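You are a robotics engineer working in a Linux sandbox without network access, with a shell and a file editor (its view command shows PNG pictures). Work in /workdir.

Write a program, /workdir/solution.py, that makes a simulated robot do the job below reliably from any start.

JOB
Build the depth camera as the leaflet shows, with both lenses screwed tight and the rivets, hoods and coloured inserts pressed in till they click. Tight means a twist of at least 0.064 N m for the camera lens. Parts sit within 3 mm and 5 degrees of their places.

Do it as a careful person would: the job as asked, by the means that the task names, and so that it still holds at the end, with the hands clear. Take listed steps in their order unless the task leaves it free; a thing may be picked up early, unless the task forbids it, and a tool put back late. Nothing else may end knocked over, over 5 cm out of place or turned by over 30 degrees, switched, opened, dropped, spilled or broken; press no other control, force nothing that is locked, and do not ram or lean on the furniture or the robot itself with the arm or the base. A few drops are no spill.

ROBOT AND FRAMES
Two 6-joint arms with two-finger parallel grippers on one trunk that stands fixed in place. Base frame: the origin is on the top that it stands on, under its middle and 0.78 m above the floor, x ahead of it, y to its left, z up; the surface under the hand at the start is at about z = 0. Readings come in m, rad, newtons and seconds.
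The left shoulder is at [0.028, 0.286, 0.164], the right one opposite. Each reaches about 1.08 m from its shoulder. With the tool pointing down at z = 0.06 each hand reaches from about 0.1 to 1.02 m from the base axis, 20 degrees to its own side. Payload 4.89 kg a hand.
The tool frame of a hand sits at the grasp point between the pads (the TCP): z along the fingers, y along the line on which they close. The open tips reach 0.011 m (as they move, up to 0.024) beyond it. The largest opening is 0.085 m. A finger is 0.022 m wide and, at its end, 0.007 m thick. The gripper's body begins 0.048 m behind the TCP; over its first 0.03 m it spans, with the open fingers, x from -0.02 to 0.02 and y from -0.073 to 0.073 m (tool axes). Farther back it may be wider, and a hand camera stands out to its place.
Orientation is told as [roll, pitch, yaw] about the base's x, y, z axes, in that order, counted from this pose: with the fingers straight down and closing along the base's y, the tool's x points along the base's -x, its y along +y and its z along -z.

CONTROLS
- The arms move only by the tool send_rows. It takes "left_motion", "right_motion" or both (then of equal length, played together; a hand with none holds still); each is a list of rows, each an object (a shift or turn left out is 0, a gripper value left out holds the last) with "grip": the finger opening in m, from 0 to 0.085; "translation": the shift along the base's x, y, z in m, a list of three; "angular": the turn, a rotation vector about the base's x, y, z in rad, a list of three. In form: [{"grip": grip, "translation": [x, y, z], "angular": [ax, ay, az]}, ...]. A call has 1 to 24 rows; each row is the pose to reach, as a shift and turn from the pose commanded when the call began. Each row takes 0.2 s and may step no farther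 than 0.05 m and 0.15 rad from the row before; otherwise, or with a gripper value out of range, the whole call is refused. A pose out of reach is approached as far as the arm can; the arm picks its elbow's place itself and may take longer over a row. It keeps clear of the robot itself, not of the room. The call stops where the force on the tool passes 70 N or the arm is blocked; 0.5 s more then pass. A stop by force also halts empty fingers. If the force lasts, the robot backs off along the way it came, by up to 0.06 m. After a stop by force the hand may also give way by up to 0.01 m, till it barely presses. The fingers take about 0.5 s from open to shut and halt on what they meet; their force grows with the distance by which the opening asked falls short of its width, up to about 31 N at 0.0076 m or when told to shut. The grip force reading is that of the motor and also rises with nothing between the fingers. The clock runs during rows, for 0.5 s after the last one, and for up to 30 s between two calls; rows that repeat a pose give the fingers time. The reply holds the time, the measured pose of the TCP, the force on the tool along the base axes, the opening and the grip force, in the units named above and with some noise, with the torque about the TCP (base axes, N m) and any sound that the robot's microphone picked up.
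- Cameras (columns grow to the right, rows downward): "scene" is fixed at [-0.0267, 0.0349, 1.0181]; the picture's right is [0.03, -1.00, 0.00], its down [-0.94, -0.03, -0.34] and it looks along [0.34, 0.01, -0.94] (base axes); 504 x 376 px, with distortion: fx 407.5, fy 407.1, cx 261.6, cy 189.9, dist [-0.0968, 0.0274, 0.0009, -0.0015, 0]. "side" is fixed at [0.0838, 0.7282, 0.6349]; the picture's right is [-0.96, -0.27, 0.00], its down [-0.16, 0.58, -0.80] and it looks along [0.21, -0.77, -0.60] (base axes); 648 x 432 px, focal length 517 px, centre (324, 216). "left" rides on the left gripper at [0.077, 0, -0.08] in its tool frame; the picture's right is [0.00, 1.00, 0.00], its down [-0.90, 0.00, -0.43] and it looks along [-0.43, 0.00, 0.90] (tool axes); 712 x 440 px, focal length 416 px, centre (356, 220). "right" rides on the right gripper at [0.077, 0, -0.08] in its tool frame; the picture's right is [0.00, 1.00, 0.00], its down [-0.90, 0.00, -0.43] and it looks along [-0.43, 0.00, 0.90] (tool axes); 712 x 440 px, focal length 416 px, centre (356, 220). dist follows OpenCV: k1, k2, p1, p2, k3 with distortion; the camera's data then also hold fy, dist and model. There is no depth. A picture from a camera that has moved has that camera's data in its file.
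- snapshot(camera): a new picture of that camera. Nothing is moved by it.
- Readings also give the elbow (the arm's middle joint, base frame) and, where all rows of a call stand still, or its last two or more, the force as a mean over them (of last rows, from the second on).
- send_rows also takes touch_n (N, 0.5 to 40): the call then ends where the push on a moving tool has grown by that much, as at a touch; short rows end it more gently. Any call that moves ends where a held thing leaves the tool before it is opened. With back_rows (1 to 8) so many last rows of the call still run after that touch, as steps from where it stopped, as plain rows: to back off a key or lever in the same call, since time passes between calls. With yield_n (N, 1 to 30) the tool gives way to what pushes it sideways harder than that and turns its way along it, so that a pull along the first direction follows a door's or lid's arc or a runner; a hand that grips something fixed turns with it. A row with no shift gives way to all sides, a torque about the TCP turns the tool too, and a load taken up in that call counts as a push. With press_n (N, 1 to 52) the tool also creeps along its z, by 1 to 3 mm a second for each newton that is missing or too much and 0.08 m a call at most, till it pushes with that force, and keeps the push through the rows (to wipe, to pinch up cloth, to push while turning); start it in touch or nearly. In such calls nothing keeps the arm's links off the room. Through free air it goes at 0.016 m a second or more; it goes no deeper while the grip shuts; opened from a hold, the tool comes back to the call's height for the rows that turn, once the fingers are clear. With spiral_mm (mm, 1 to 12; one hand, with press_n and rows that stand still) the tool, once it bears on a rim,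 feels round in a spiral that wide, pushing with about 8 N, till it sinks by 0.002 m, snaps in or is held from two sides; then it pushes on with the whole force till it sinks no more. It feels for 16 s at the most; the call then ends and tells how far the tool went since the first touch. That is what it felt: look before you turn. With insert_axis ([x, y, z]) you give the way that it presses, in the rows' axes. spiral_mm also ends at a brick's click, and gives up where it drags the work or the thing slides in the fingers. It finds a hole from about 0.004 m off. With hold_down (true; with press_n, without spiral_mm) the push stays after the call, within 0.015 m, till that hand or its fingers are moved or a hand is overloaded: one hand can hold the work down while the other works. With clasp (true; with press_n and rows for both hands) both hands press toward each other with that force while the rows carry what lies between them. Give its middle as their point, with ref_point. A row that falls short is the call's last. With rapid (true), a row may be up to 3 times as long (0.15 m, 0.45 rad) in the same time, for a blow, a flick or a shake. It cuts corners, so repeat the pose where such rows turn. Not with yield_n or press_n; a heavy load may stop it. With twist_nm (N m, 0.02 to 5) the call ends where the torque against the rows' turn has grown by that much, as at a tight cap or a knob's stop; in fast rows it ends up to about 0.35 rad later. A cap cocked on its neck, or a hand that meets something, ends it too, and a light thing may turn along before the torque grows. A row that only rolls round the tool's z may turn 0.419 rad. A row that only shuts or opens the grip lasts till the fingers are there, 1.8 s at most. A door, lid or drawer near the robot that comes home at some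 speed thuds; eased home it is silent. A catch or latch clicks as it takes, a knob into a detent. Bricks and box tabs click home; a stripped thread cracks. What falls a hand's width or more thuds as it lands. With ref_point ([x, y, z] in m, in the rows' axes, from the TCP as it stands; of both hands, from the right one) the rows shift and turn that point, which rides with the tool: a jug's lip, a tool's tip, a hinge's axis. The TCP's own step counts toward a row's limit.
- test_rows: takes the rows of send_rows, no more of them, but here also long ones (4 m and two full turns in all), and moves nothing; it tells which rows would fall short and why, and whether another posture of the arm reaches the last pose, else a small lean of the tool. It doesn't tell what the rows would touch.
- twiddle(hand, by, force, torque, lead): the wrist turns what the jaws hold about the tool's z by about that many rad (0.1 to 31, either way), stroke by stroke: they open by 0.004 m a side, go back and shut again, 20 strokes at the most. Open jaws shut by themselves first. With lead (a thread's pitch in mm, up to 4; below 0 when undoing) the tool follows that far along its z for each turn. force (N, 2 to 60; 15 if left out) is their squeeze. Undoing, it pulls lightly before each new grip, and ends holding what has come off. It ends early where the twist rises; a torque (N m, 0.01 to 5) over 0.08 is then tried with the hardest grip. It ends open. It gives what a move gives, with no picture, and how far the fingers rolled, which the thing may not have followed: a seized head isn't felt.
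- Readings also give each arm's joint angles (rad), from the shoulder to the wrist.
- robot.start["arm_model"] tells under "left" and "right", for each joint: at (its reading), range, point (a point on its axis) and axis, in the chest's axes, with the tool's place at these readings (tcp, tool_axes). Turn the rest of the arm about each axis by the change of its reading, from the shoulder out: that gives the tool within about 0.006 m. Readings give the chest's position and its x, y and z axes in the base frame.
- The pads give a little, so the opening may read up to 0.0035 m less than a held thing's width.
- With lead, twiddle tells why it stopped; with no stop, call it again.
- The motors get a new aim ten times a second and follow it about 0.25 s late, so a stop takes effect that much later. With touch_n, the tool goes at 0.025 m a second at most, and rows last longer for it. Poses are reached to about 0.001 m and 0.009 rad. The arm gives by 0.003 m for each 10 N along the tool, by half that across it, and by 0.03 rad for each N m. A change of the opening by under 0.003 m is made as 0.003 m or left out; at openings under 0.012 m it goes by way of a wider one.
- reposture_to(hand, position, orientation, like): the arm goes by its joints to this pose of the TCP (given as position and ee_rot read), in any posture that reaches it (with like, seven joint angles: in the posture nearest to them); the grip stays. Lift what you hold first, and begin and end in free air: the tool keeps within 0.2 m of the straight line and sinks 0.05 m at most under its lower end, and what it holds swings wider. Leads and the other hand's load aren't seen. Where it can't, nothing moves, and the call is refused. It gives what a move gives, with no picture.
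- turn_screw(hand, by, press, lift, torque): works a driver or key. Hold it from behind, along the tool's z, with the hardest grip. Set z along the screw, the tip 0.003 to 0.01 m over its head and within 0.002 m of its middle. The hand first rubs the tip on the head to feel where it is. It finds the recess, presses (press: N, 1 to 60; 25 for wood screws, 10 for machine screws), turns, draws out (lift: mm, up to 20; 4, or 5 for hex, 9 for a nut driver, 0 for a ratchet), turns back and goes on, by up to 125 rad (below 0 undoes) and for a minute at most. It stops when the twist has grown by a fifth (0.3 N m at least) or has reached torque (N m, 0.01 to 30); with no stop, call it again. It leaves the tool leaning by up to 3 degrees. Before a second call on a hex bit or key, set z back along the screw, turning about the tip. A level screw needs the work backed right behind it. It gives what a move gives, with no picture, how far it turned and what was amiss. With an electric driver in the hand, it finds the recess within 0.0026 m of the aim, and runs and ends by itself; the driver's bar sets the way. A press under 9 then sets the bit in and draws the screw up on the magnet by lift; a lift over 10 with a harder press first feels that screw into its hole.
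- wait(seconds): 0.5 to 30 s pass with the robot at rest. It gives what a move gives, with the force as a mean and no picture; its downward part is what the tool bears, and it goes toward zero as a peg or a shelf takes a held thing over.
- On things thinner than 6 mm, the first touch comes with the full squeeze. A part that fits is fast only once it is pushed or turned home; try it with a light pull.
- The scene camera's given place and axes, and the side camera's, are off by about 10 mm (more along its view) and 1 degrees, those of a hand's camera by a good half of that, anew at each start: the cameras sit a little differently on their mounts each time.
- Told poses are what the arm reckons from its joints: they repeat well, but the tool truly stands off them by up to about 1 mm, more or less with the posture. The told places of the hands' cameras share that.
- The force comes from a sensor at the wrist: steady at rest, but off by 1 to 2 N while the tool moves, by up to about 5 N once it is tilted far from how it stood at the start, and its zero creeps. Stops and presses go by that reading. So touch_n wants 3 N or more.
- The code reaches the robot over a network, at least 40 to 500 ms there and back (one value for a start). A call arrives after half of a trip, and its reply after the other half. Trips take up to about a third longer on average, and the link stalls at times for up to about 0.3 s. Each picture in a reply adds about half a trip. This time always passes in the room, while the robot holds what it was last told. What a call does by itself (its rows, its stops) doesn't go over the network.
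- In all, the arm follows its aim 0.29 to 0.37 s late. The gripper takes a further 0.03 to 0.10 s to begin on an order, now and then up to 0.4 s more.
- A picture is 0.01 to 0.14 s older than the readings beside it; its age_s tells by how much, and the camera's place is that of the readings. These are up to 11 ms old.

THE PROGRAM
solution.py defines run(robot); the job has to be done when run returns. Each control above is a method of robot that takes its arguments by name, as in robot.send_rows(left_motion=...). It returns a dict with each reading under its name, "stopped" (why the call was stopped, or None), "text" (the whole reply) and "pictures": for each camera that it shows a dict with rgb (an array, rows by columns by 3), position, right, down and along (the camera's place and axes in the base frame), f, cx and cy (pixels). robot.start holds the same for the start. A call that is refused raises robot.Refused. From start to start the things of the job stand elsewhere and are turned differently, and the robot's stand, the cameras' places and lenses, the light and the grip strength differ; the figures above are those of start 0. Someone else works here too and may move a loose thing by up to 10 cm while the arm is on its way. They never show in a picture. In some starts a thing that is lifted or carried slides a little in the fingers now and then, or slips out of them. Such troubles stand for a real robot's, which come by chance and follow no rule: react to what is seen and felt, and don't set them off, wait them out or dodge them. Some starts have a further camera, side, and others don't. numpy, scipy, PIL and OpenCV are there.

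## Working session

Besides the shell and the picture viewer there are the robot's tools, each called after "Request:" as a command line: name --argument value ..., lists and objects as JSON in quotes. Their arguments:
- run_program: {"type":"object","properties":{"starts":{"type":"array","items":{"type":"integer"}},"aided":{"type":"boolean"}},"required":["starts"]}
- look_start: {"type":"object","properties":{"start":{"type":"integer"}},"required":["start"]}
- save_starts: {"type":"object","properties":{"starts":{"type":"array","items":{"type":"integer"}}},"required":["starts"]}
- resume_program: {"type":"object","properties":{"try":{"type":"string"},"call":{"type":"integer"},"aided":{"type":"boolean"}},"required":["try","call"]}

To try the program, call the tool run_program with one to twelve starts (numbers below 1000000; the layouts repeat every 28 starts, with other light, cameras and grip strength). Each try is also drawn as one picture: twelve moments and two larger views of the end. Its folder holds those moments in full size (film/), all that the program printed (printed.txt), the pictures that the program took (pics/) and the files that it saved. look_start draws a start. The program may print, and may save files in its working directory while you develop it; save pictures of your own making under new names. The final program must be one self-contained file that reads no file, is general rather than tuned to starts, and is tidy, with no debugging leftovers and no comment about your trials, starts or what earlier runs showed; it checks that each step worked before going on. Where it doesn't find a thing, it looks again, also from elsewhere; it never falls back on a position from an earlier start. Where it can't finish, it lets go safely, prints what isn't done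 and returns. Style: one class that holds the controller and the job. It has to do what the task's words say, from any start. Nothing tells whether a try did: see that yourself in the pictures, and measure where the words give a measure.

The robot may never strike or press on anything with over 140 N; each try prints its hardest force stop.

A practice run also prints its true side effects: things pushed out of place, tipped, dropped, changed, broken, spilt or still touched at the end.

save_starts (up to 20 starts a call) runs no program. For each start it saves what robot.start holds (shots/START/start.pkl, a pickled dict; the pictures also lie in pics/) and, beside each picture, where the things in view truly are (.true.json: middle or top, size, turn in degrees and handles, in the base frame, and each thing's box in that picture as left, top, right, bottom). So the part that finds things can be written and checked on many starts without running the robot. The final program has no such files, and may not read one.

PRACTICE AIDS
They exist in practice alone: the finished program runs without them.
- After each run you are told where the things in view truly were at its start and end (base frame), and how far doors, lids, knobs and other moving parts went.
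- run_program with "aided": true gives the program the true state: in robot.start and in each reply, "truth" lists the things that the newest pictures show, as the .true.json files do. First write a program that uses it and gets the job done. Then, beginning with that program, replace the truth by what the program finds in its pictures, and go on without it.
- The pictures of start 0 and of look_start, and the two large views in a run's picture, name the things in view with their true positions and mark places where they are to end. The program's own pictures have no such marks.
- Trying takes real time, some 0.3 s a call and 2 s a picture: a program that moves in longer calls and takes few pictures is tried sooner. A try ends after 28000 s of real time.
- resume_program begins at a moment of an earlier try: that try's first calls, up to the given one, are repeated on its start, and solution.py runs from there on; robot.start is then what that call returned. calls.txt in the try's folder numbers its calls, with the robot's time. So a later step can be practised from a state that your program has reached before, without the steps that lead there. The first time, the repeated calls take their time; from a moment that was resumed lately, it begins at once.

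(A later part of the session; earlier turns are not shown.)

Request:
run_program --starts '[208,209,210,211]'

```text
start 208: the program ran to its end; ended at 2017 s after 1218 calls; force stops 0; side effects: none; picture: runs/058_start208/film.png
truly, at the start (base frame, m): camera back middle [0.263, -0.145, 0.027], turned -87.0 degrees; circuit board middle [0.406, -0.017, 0.018], turned -87.0 degrees; image sensor middle [0.248, -0.315, 0.015], turned 69.0 degrees; image sensor middle [0.298, 0.135, 0.015], turned 92.0 degrees; dot projector middle [0.271, -0.009, 0.015], turned -97.0 degrees; heat sink middle [0.331, -0.038, 0.015], turned -125.0 degrees; camera cover middle [0.349, -0.184, 0.023], turned -87.0 degrees; push rivet middle [0.454, -0.455, 0.019], turned 13.0 degrees; camera lens middle [0.207, -0.382, 0.021], turned -174.0 degrees; lens hood middle [0.237, 0.143, 0.023], turned -24.0 degrees; push rivet middle [0.386, -0.475, 0.008], turned -104.0 degrees; camera lens middle [0.446, -0.309, 0.021], turned 15.0 degrees; lens hood middle [0.433, -0.225, 0.023], turned 87.0 degrees; projector window middle [0.349, 0.221, 0.008], turned 43.0 degrees; status lens middle [0.284, -0.397, 0.012], turned 25.0 degrees; camera leaflet middle [0.575, 0.075, 0.133], turned -90.0 degrees
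truly, at the end (base frame, m): camera back middle [0.241, -0.154, 0.027], turned 95.0 degrees; circuit board middle [0.242, -0.155, 0.031], turned 95.0 degrees; image sensor middle [0.238, -0.103, 0.039], turned -85.0 degrees; image sensor middle [0.247, -0.207, 0.039], turned 5.0 degrees; dot projector middle [0.243, -0.171, 0.039], turned 177.0 degrees; heat sink middle [0.24, -0.139, 0.039], turned 95.0 degrees; camera cover middle [0.242, -0.154, 0.041], turned 95.0 degrees; push rivet middle [0.249, -0.24, 0.053], turned -37.0 degrees; camera lens middle [0.246, -0.206, 0.065], turned 60.0 degrees; lens hood middle [0.246, -0.206, 0.07], turned -110.0 degrees; push rivet middle [0.234, -0.069, 0.053], turned -88.0 degrees; camera lens middle [0.237, -0.102, 0.065], turned -59.0 degrees; lens hood middle [0.237, -0.102, 0.07], turned 0.0 degrees; projector window middle [0.243, -0.17, 0.057], turned -43.0 degrees; status lens middle [0.24, -0.138, 0.057], turned -154.0 degrees
Setback: the push rivet is not where it was
Setback: the push rivet does not go in
Setback: the push rivet is not where it was
Setback: the push rivet is not in the fingers
The depth camera is built.

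start 209: the program ran to its end; ended at 1943 s after 1251 calls; force stops 0; side effects: none; picture: runs/058_start209/film.png
truly, at the start (base frame, m): camera back middle [0.269, -0.032, 0.027], turned -87.0 degrees; circuit board middle [0.382, 0.152, 0.018], turned -90.0 degrees; image sensor middle [0.229, 0.226, 0.015], turned -166.0 degrees; image sensor middle [0.33, 0.174, 0.015], turned 4.0 degrees; dot projector middle [0.297, 0.104, 0.015], turned 61.0 degrees; heat sink middle [0.178, 0.366, 0.014], turned 25.0 degrees; camera cover middle [0.382, -0.093, 0.023], turned -90.0 degrees; push rivet middle [0.126, -0.089, 0.008], turned 128.0 degrees; camera lens middle [0.233, -0.33, 0.014], turned -1.0 degrees; lens hood middle [0.365, 0.277, 0.023], turned 87.0 degrees; push rivet middle [0.188, -0.324, 0.008], turned 151.0 degrees; camera lens middle [0.192, 0.068, 0.021], turned 145.0 degrees; lens hood middle [0.403, -0.274, 0.023], turned 19.0 degrees; projector window middle [0.172, 0.224, 0.014], turned 175.0 degrees; status lens middle [0.293, -0.273, 0.012], turned -154.0 degrees; camera leaflet middle [0.525, 0.225, 0.133], turned -90.0 degrees
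truly, at the end (base frame, m): camera back middle [0.282, -0.047, 0.027], turned -87.0 degrees; circuit board middle [0.282, -0.048, 0.031], turned -87.0 degrees; image sensor middle [0.279, 0.005, 0.039], turned -87.0 degrees; image sensor middle [0.285, -0.099, 0.039], turned 93.0 degrees; dot projector middle [0.281, -0.031, 0.039], turned -29.0 degrees; heat sink middle [0.283, -0.064, 0.039], turned -87.0 degrees; camera cover middle [0.281, -0.047, 0.041], turned -87.0 degrees; push rivet middle [0.286, -0.133, 0.053], turned 51.0 degrees; camera lens middle [0.284, -0.099, 0.065], turned 172.0 degrees; lens hood middle [0.284, -0.099, 0.07], turned 0.0 degrees; push rivet middle [0.277, 0.039, 0.053], turned 57.0 degrees; camera lens middle [0.279, 0.005, 0.065], turned -110.0 degrees; lens hood middle [0.279, 0.005, 0.07], turned -71.0 degrees; projector window middle [0.28, -0.031, 0.057], turned 20.0 degrees; status lens middle [0.282, -0.063, 0.057], turned 43.0 degrees
Setback: the projector window is not in the fingers
Setback: the projector window is not in the fingers
Setback: the camera lens is not in the fingers
The depth camera is built.

start 210: the program ran to its end; ended at 1456 s after 1055 calls; force stops 0; side effects: none; picture: runs/058_start210/film.png
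truly, at the start (base frame, m): camera back middle [0.219, 0.031, 0.026], turned 60.0 degrees; circuit board middle [0.432, 0.152, 0.018], turned -90.0 degrees; image sensor middle [0.342, 0.056, 0.015], turned -83.0 degrees; image sensor middle [0.227, 0.303, 0.015], turned -147.0 degrees; dot projector middle [0.328, 0.353, 0.015], turned 114.0 degrees; heat sink middle [0.329, 0.234, 0.015], turned 14.0 degrees; camera cover middle [0.417, -0.108, 0.023], turned 73.0 degrees; push rivet middle [0.431, -0.259, 0.014], turned -106.0 degrees; camera lens middle [0.328, 0.01, 0.021], turned -16.0 degrees; lens hood middle [0.255, 0.221, 0.023], turned -121.0 degrees; push rivet middle [0.311, -0.145, 0.014], turned 174.0 degrees; camera lens middle [0.228, -0.257, 0.021], turned -12.0 degrees; lens hood middle [0.312, -0.221, 0.023], turned -94.0 degrees; projector window middle [0.356, 0.131, 0.014], turned 120.0 degrees; status lens middle [0.283, -0.306, 0.006], turned 14.0 degrees; camera leaflet middle [0.575, 0.225, 0.133], turned -90.0 degrees
truly, at the end (base frame, m): camera back middle [0.253, 0.036, 0.027], turned 90.0 degrees; circuit board middle [0.253, 0.036, 0.031], turned 90.0 degrees; image sensor middle [0.253, -0.016, 0.039], turned 90.0 degrees; dot projector middle [0.253, 0.02, 0.039], turned 25.0 degrees; heat sink middle [0.254, 0.052, 0.039], turned 90.0 degrees; camera cover middle [0.253, 0.036, 0.041], turned 90.0 degrees; push rivet middle [0.253, 0.122, 0.053], turned -151.0 degrees; camera lens middle [0.253, 0.088, 0.065], turned -93.0 degrees; lens hood middle [0.253, 0.088, 0.07], turned 150.0 degrees; push rivet middle [0.254, -0.05, 0.053], turned -11.0 degrees; camera lens middle [0.253, -0.016, 0.065], turned 83.0 degrees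; lens hood middle [0.253, -0.016, 0.07], turned 175.0 degrees; projector window middle [0.253, 0.02, 0.057], turned 29.0 degrees; status lens middle [0.253, 0.052, 0.057], turned -156.0 degrees
The depth camera is built.

start 211: the program ran to its end; ended at 1809 s after 1133 calls; force stops 0; side effects: none; picture: runs/058_start211/film.png
truly, at the start (base frame, m): camera back middle [0.192, -0.083, 0.026], turned -172.0 degrees; circuit board middle [0.382, 0.002, 0.018], turned -90.0 degrees; image sensor middle [0.331, -0.084, 0.015], turned 58.0 degrees; image sensor middle [0.243, 0.138, 0.015], turned 163.0 degrees; dot projector middle [0.215, -0.219, 0.015], turned -85.0 degrees; heat sink middle [0.341, 0.156, 0.015], turned -26.0 degrees; camera cover middle [0.382, -0.243, 0.023], turned -90.0 degrees; push rivet middle [0.187, -0.359, 0.019], turned -29.0 degrees; camera lens middle [0.264, -0.24, 0.021], turned 21.0 degrees; lens hood middle [0.314, 0.015, 0.023], turned 1.0 degrees; push rivet middle [0.327, -0.286, 0.019], turned -7.0 degrees; camera lens middle [0.204, -0.283, 0.021], turned 44.0 degrees; lens hood middle [0.287, -0.162, 0.023], turned 113.0 degrees; projector window middle [0.219, 0.045, 0.014], turned -37.0 degrees; status lens middle [0.245, -0.405, 0.012], turned -12.0 degrees; capital letter s middle [0.642, -0.418, 0.072], turned -105.0 degrees
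truly, at the end (base frame, m): camera back middle [0.197, -0.083, 0.027], turned -93.0 degrees; circuit board middle [0.198, -0.082, 0.031], turned -93.0 degrees; image sensor middle [0.195, -0.134, 0.039], turned 177.0 degrees; image sensor middle [0.2, -0.03, 0.039], turned -93.0 degrees; dot projector middle [0.199, -0.066, 0.039], turned 2.0 degrees; heat sink middle [0.197, -0.098, 0.039], turned 87.0 degrees; camera cover middle [0.197, -0.082, 0.041], turned -93.0 degrees; push rivet middle [0.193, -0.169, 0.053], turned -156.0 degrees; camera lens middle [0.195, -0.134, 0.065], turned -170.0 degrees; lens hood middle [0.2, -0.03, 0.07], turned 87.0 degrees; push rivet middle [0.201, 0.003, 0.053], turned -175.0 degrees; camera lens middle [0.2, -0.03, 0.065], turned 128.0 degrees; lens hood middle [0.195, -0.134, 0.07], turned -161.0 degrees; projector window middle [0.198, -0.066, 0.057], turned -25.0 degrees; status lens middle [0.197, -0.098, 0.057], turned 9.0 degrees
Setback: the camera lens is not where it was
Setback: the camera lens does not go in
The depth camera is built.
```

View /workdir/runs/057_start204/film.png

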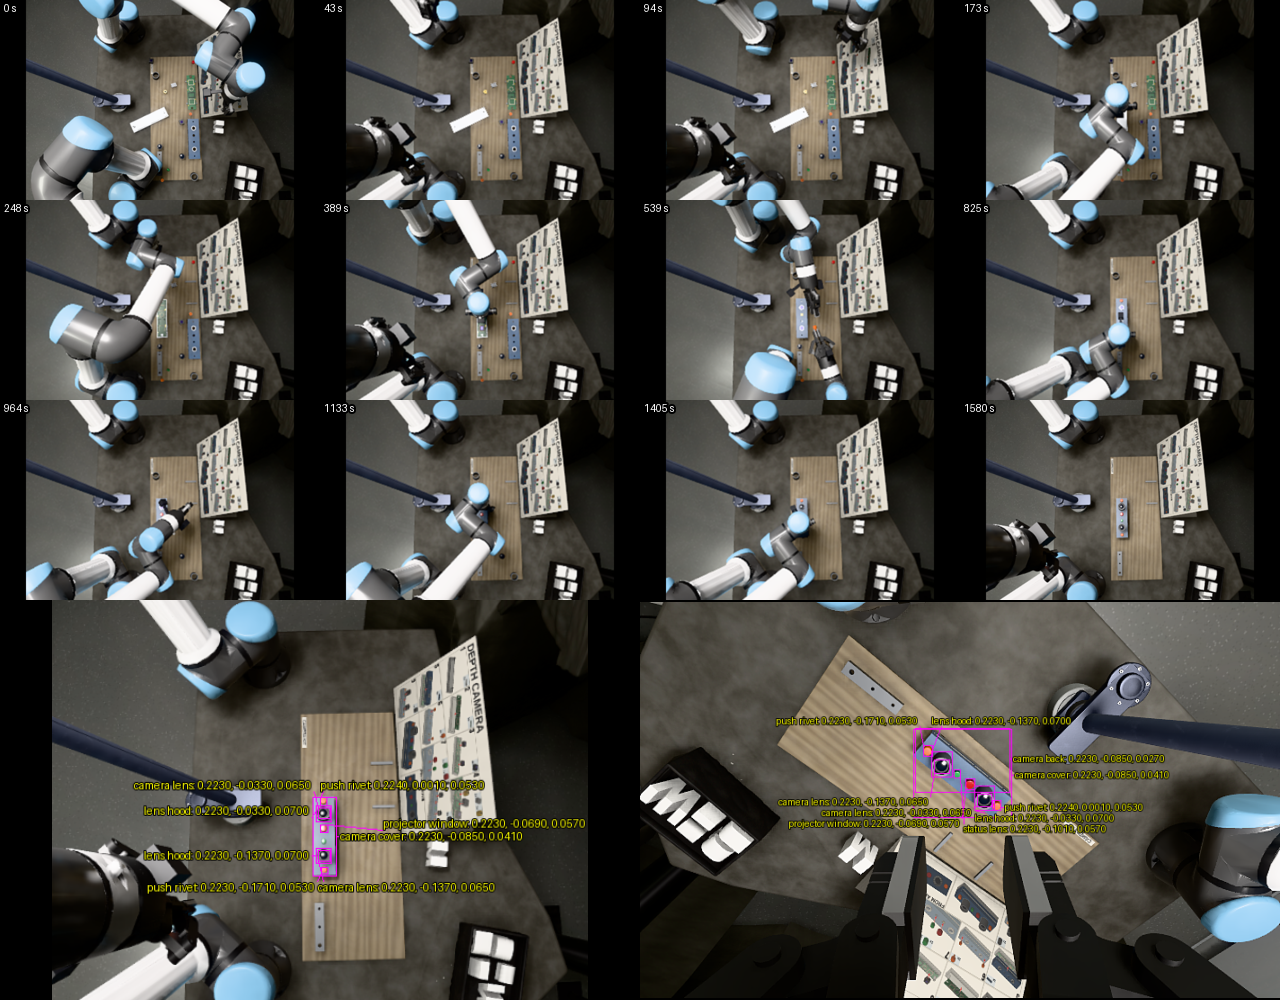

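```bash
cd /workdir && ls runs/057_start204 runs/057_start204/pics | head -30; ls runs/057_start204/pics | wc -l; ls runs/057_start204/film
```

```text
runs/057_start204:
calls.txt
film
film.png
pics
printed.txt
solution.py

runs/057_start204/pics:
000_left.json
000_left.png
000_right.json
000_right.png
000_scene.json
000_scene.png
000_side.json
000_side.png
011_left.json
011_left.png
012_right.json
012_right.png
018_left.json
018_left.png
021_left.json
021_left.png
025_left.json
025_left.png
028_left.json
028_left.png
032_left.json
360
00_0s.png
01_43s.png
02_94s.png
03_173s.png
04_248s.png
05_389s.png
06_539s.png
07_825s.png
08_964s.png
09_1133s.png
10_1405s.png
11_1580s.png
```

```bash
cd /workdir && cmp solution.py runs/058_start211/solution.py && cmp solution.py runs/057_start200/solution.py && echo same_solution
cat > t.py <<'E'
import glob,re,cv2,numpy as np
rows=[]
for run in ('057_start204','057_start207','058_start210'):
    t={int(l.split()[0]):float(l.split()[1]) for l in open(f'runs/{run}/calls.txt') if l[0].isdigit()}
    fs=sorted((int(re.match(r'(\d+)',f.split('/')[-1]).group(1)),f) for f in glob.glob(f'runs/{run}/pics/*.png'))
    fs=[(n,f) for n,f in fs if 225<n<460]
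    ims=[]
    for n,f in fs[::2][:24]:
        im=cv2.resize(cv2.imread(f),(178,110));cv2.putText(im,f'{run[-3:]}:{n}',(2,12),0,0.45,(0,255,255),1);ims.append(im)
    ims+=[np.zeros((110,178,3),np.uint8)]*(24-len(ims))
    rows+=[np.hstack(ims[k:k+8]) for k in (0,8,16)]
cv2.imwrite('view/sensors_index.png',np.vstack(rows))
E
python t.py
```

```text
same_solution
```

View /workdir/view/sensors_index.png

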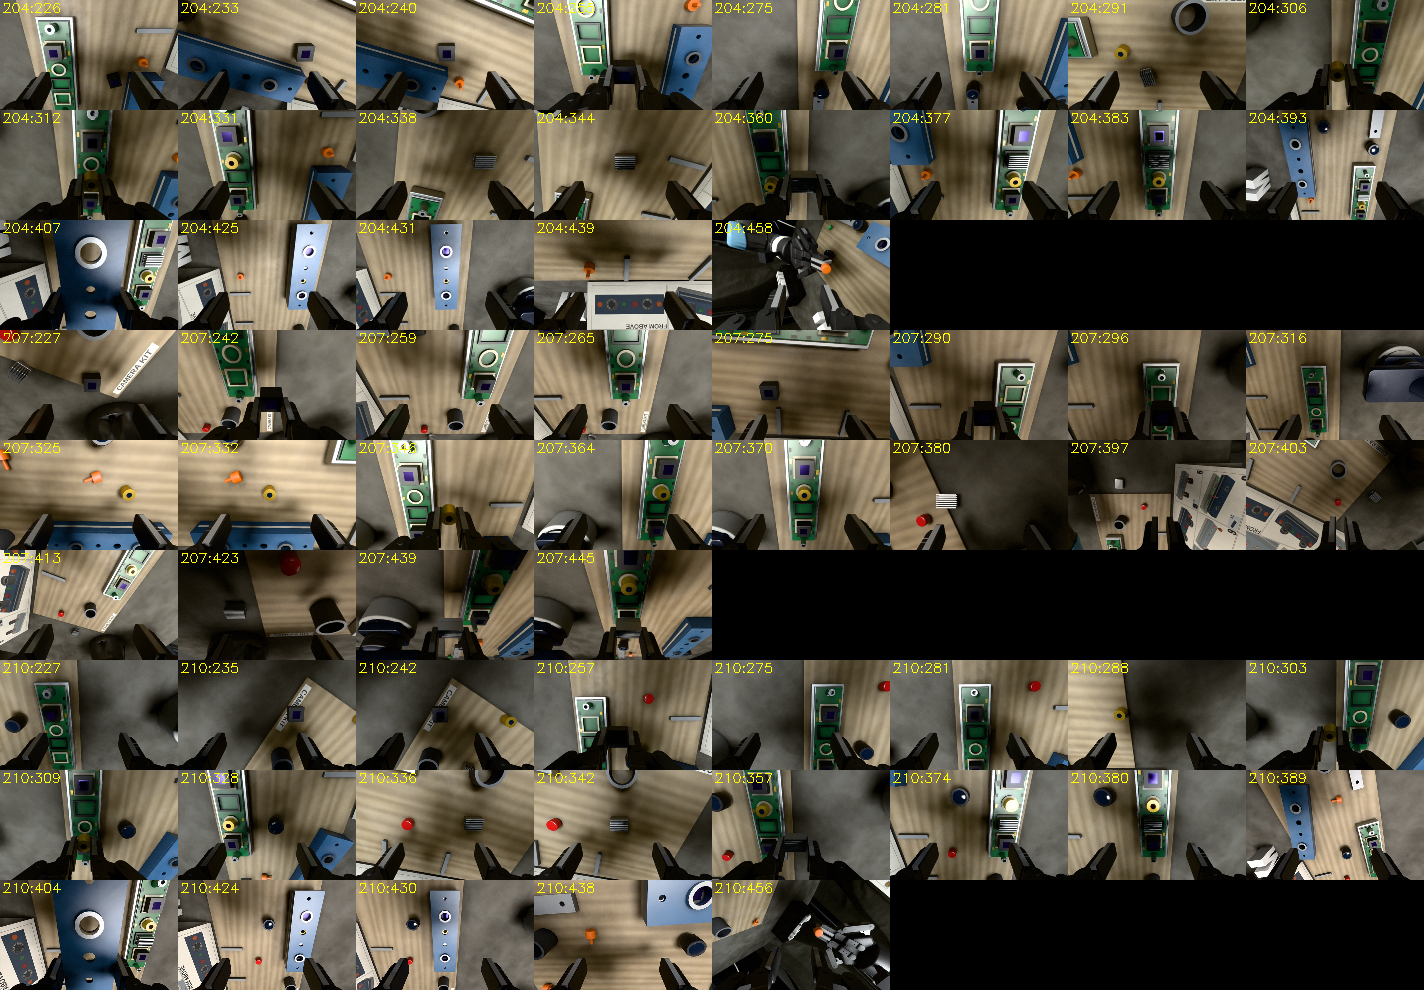

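```bash
cd /workdir && cat > t.py <<'E'
import glob,cv2,numpy as np
top=[]
for run,n in (('057_start204',377),('057_start207',370),('058_start210',374)):
    im=cv2.imread(glob.glob(f'runs/{run}/pics/{n}_*.png')[0]);im=(255*(im/255.)**0.7).astype(np.uint8)
    im=cv2.resize(im,(500,309));cv2.putText(im,f'{run[-3:]}:{n}',(4,18),0,0.6,(0,255,255),2);top.append(im)
ends=[]
for d in sorted(glob.glob('runs/05[78]_start2*')):
    f=max(glob.glob(d+'/pics/*.png'),key=lambda f:int(f.split('/')[-1].split('_')[0]))
    im=cv2.imread(f);im=(255*(im/255.)**0.7).astype(np.uint8)
    im=cv2.resize(im,(375,232));cv2.putText(im,d[-3:],(4,18),0,0.6,(0,255,255),2);ends.append(im)
cv2.imwrite('view/final_check.png',np.vstack([np.hstack(top)]+[np.hstack(ends[k:k+4]) for k in (0,4,8)]))
E
python t.py; for d in runs/05[78]_start2*; do echo "$d: $(tr '\n' '|' < $d/printed.txt)"; done
```

```text
runs/057_start200: The depth camera is built.|
runs/057_start201: The depth camera is built.|
runs/057_start202: The depth camera is built.|
runs/057_start203: The depth camera is built.|
runs/057_start204: Setback: the push rivet is not where it was|The depth camera is built.|
runs/057_start205: Setback: the push rivet is not in the fingers|The depth camera is built.|
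runs/057_start206: Setback: the circuit board is not in the fingers|The depth camera is built.|
runs/057_start207: Setback: the heat sink is not in the fingers|The depth camera is built.|
runs/058_start208: Setback: the push rivet is not where it was|Setback: the push rivet does not go in|Setback: the push rivet is not where it was|Setback: the push rivet is not in the fingers|The depth camera is built.|
runs/058_start209: Setback: the projector window is not in the fingers|Setback: the projector window is not in the fingers|Setback: the camera lens is not in the fingers|The depth camera is built.|
runs/058_start210: The depth camera is built.|
runs/058_start211: Setback: the camera lens is not where it was|Setback: the camera lens does not go in|The depth camera is built.|
```

View /workdir/view/final_check.png

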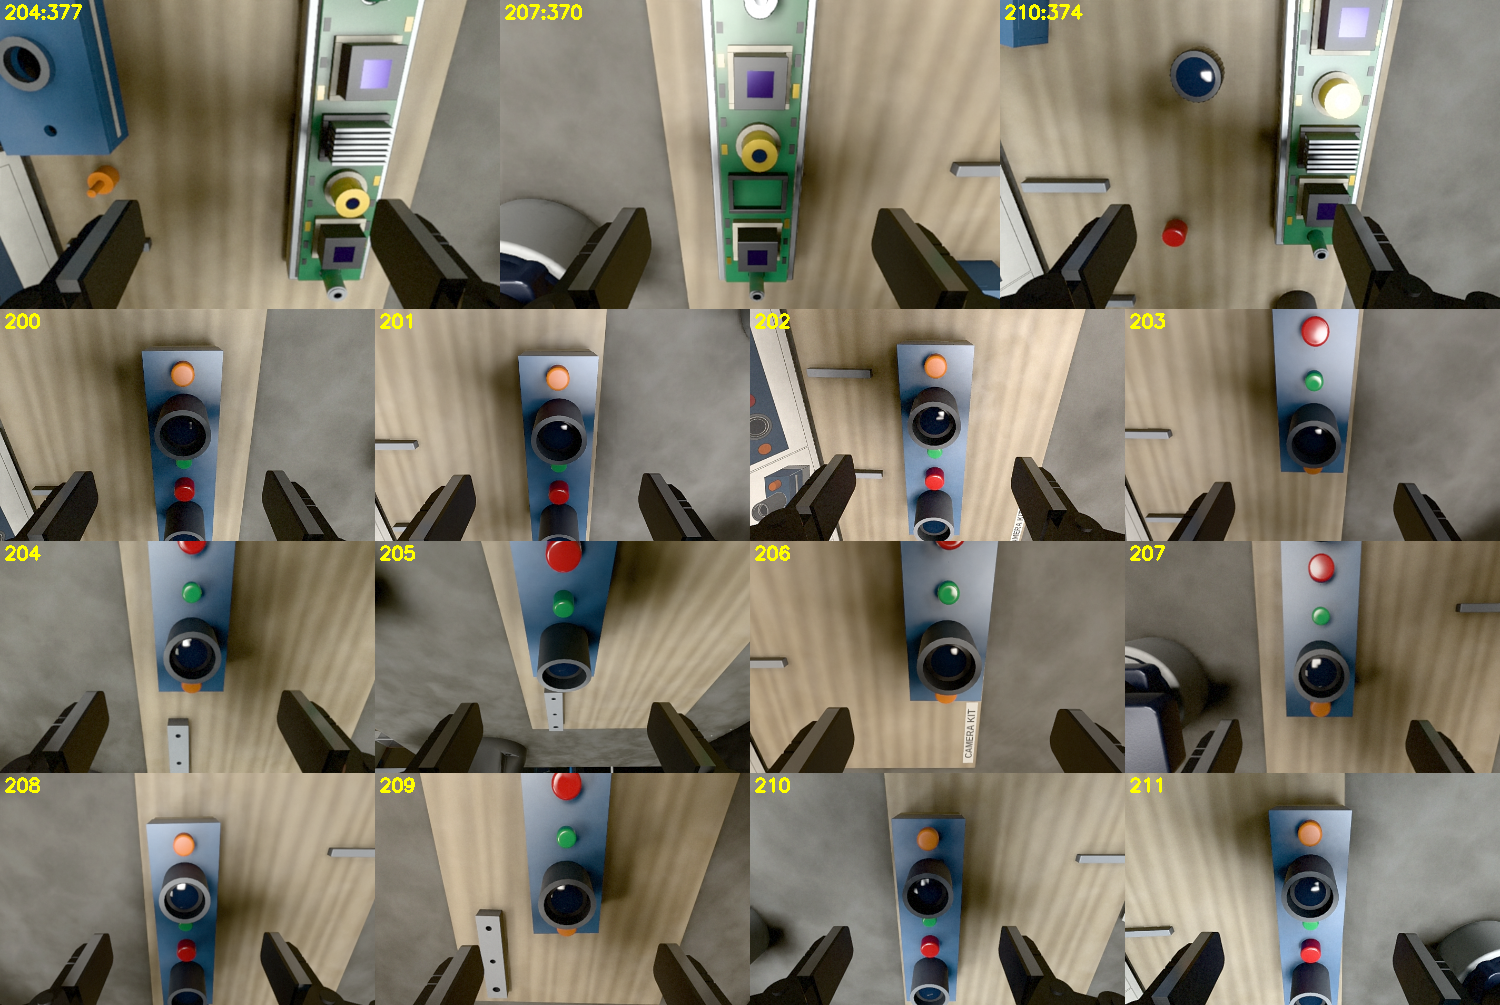

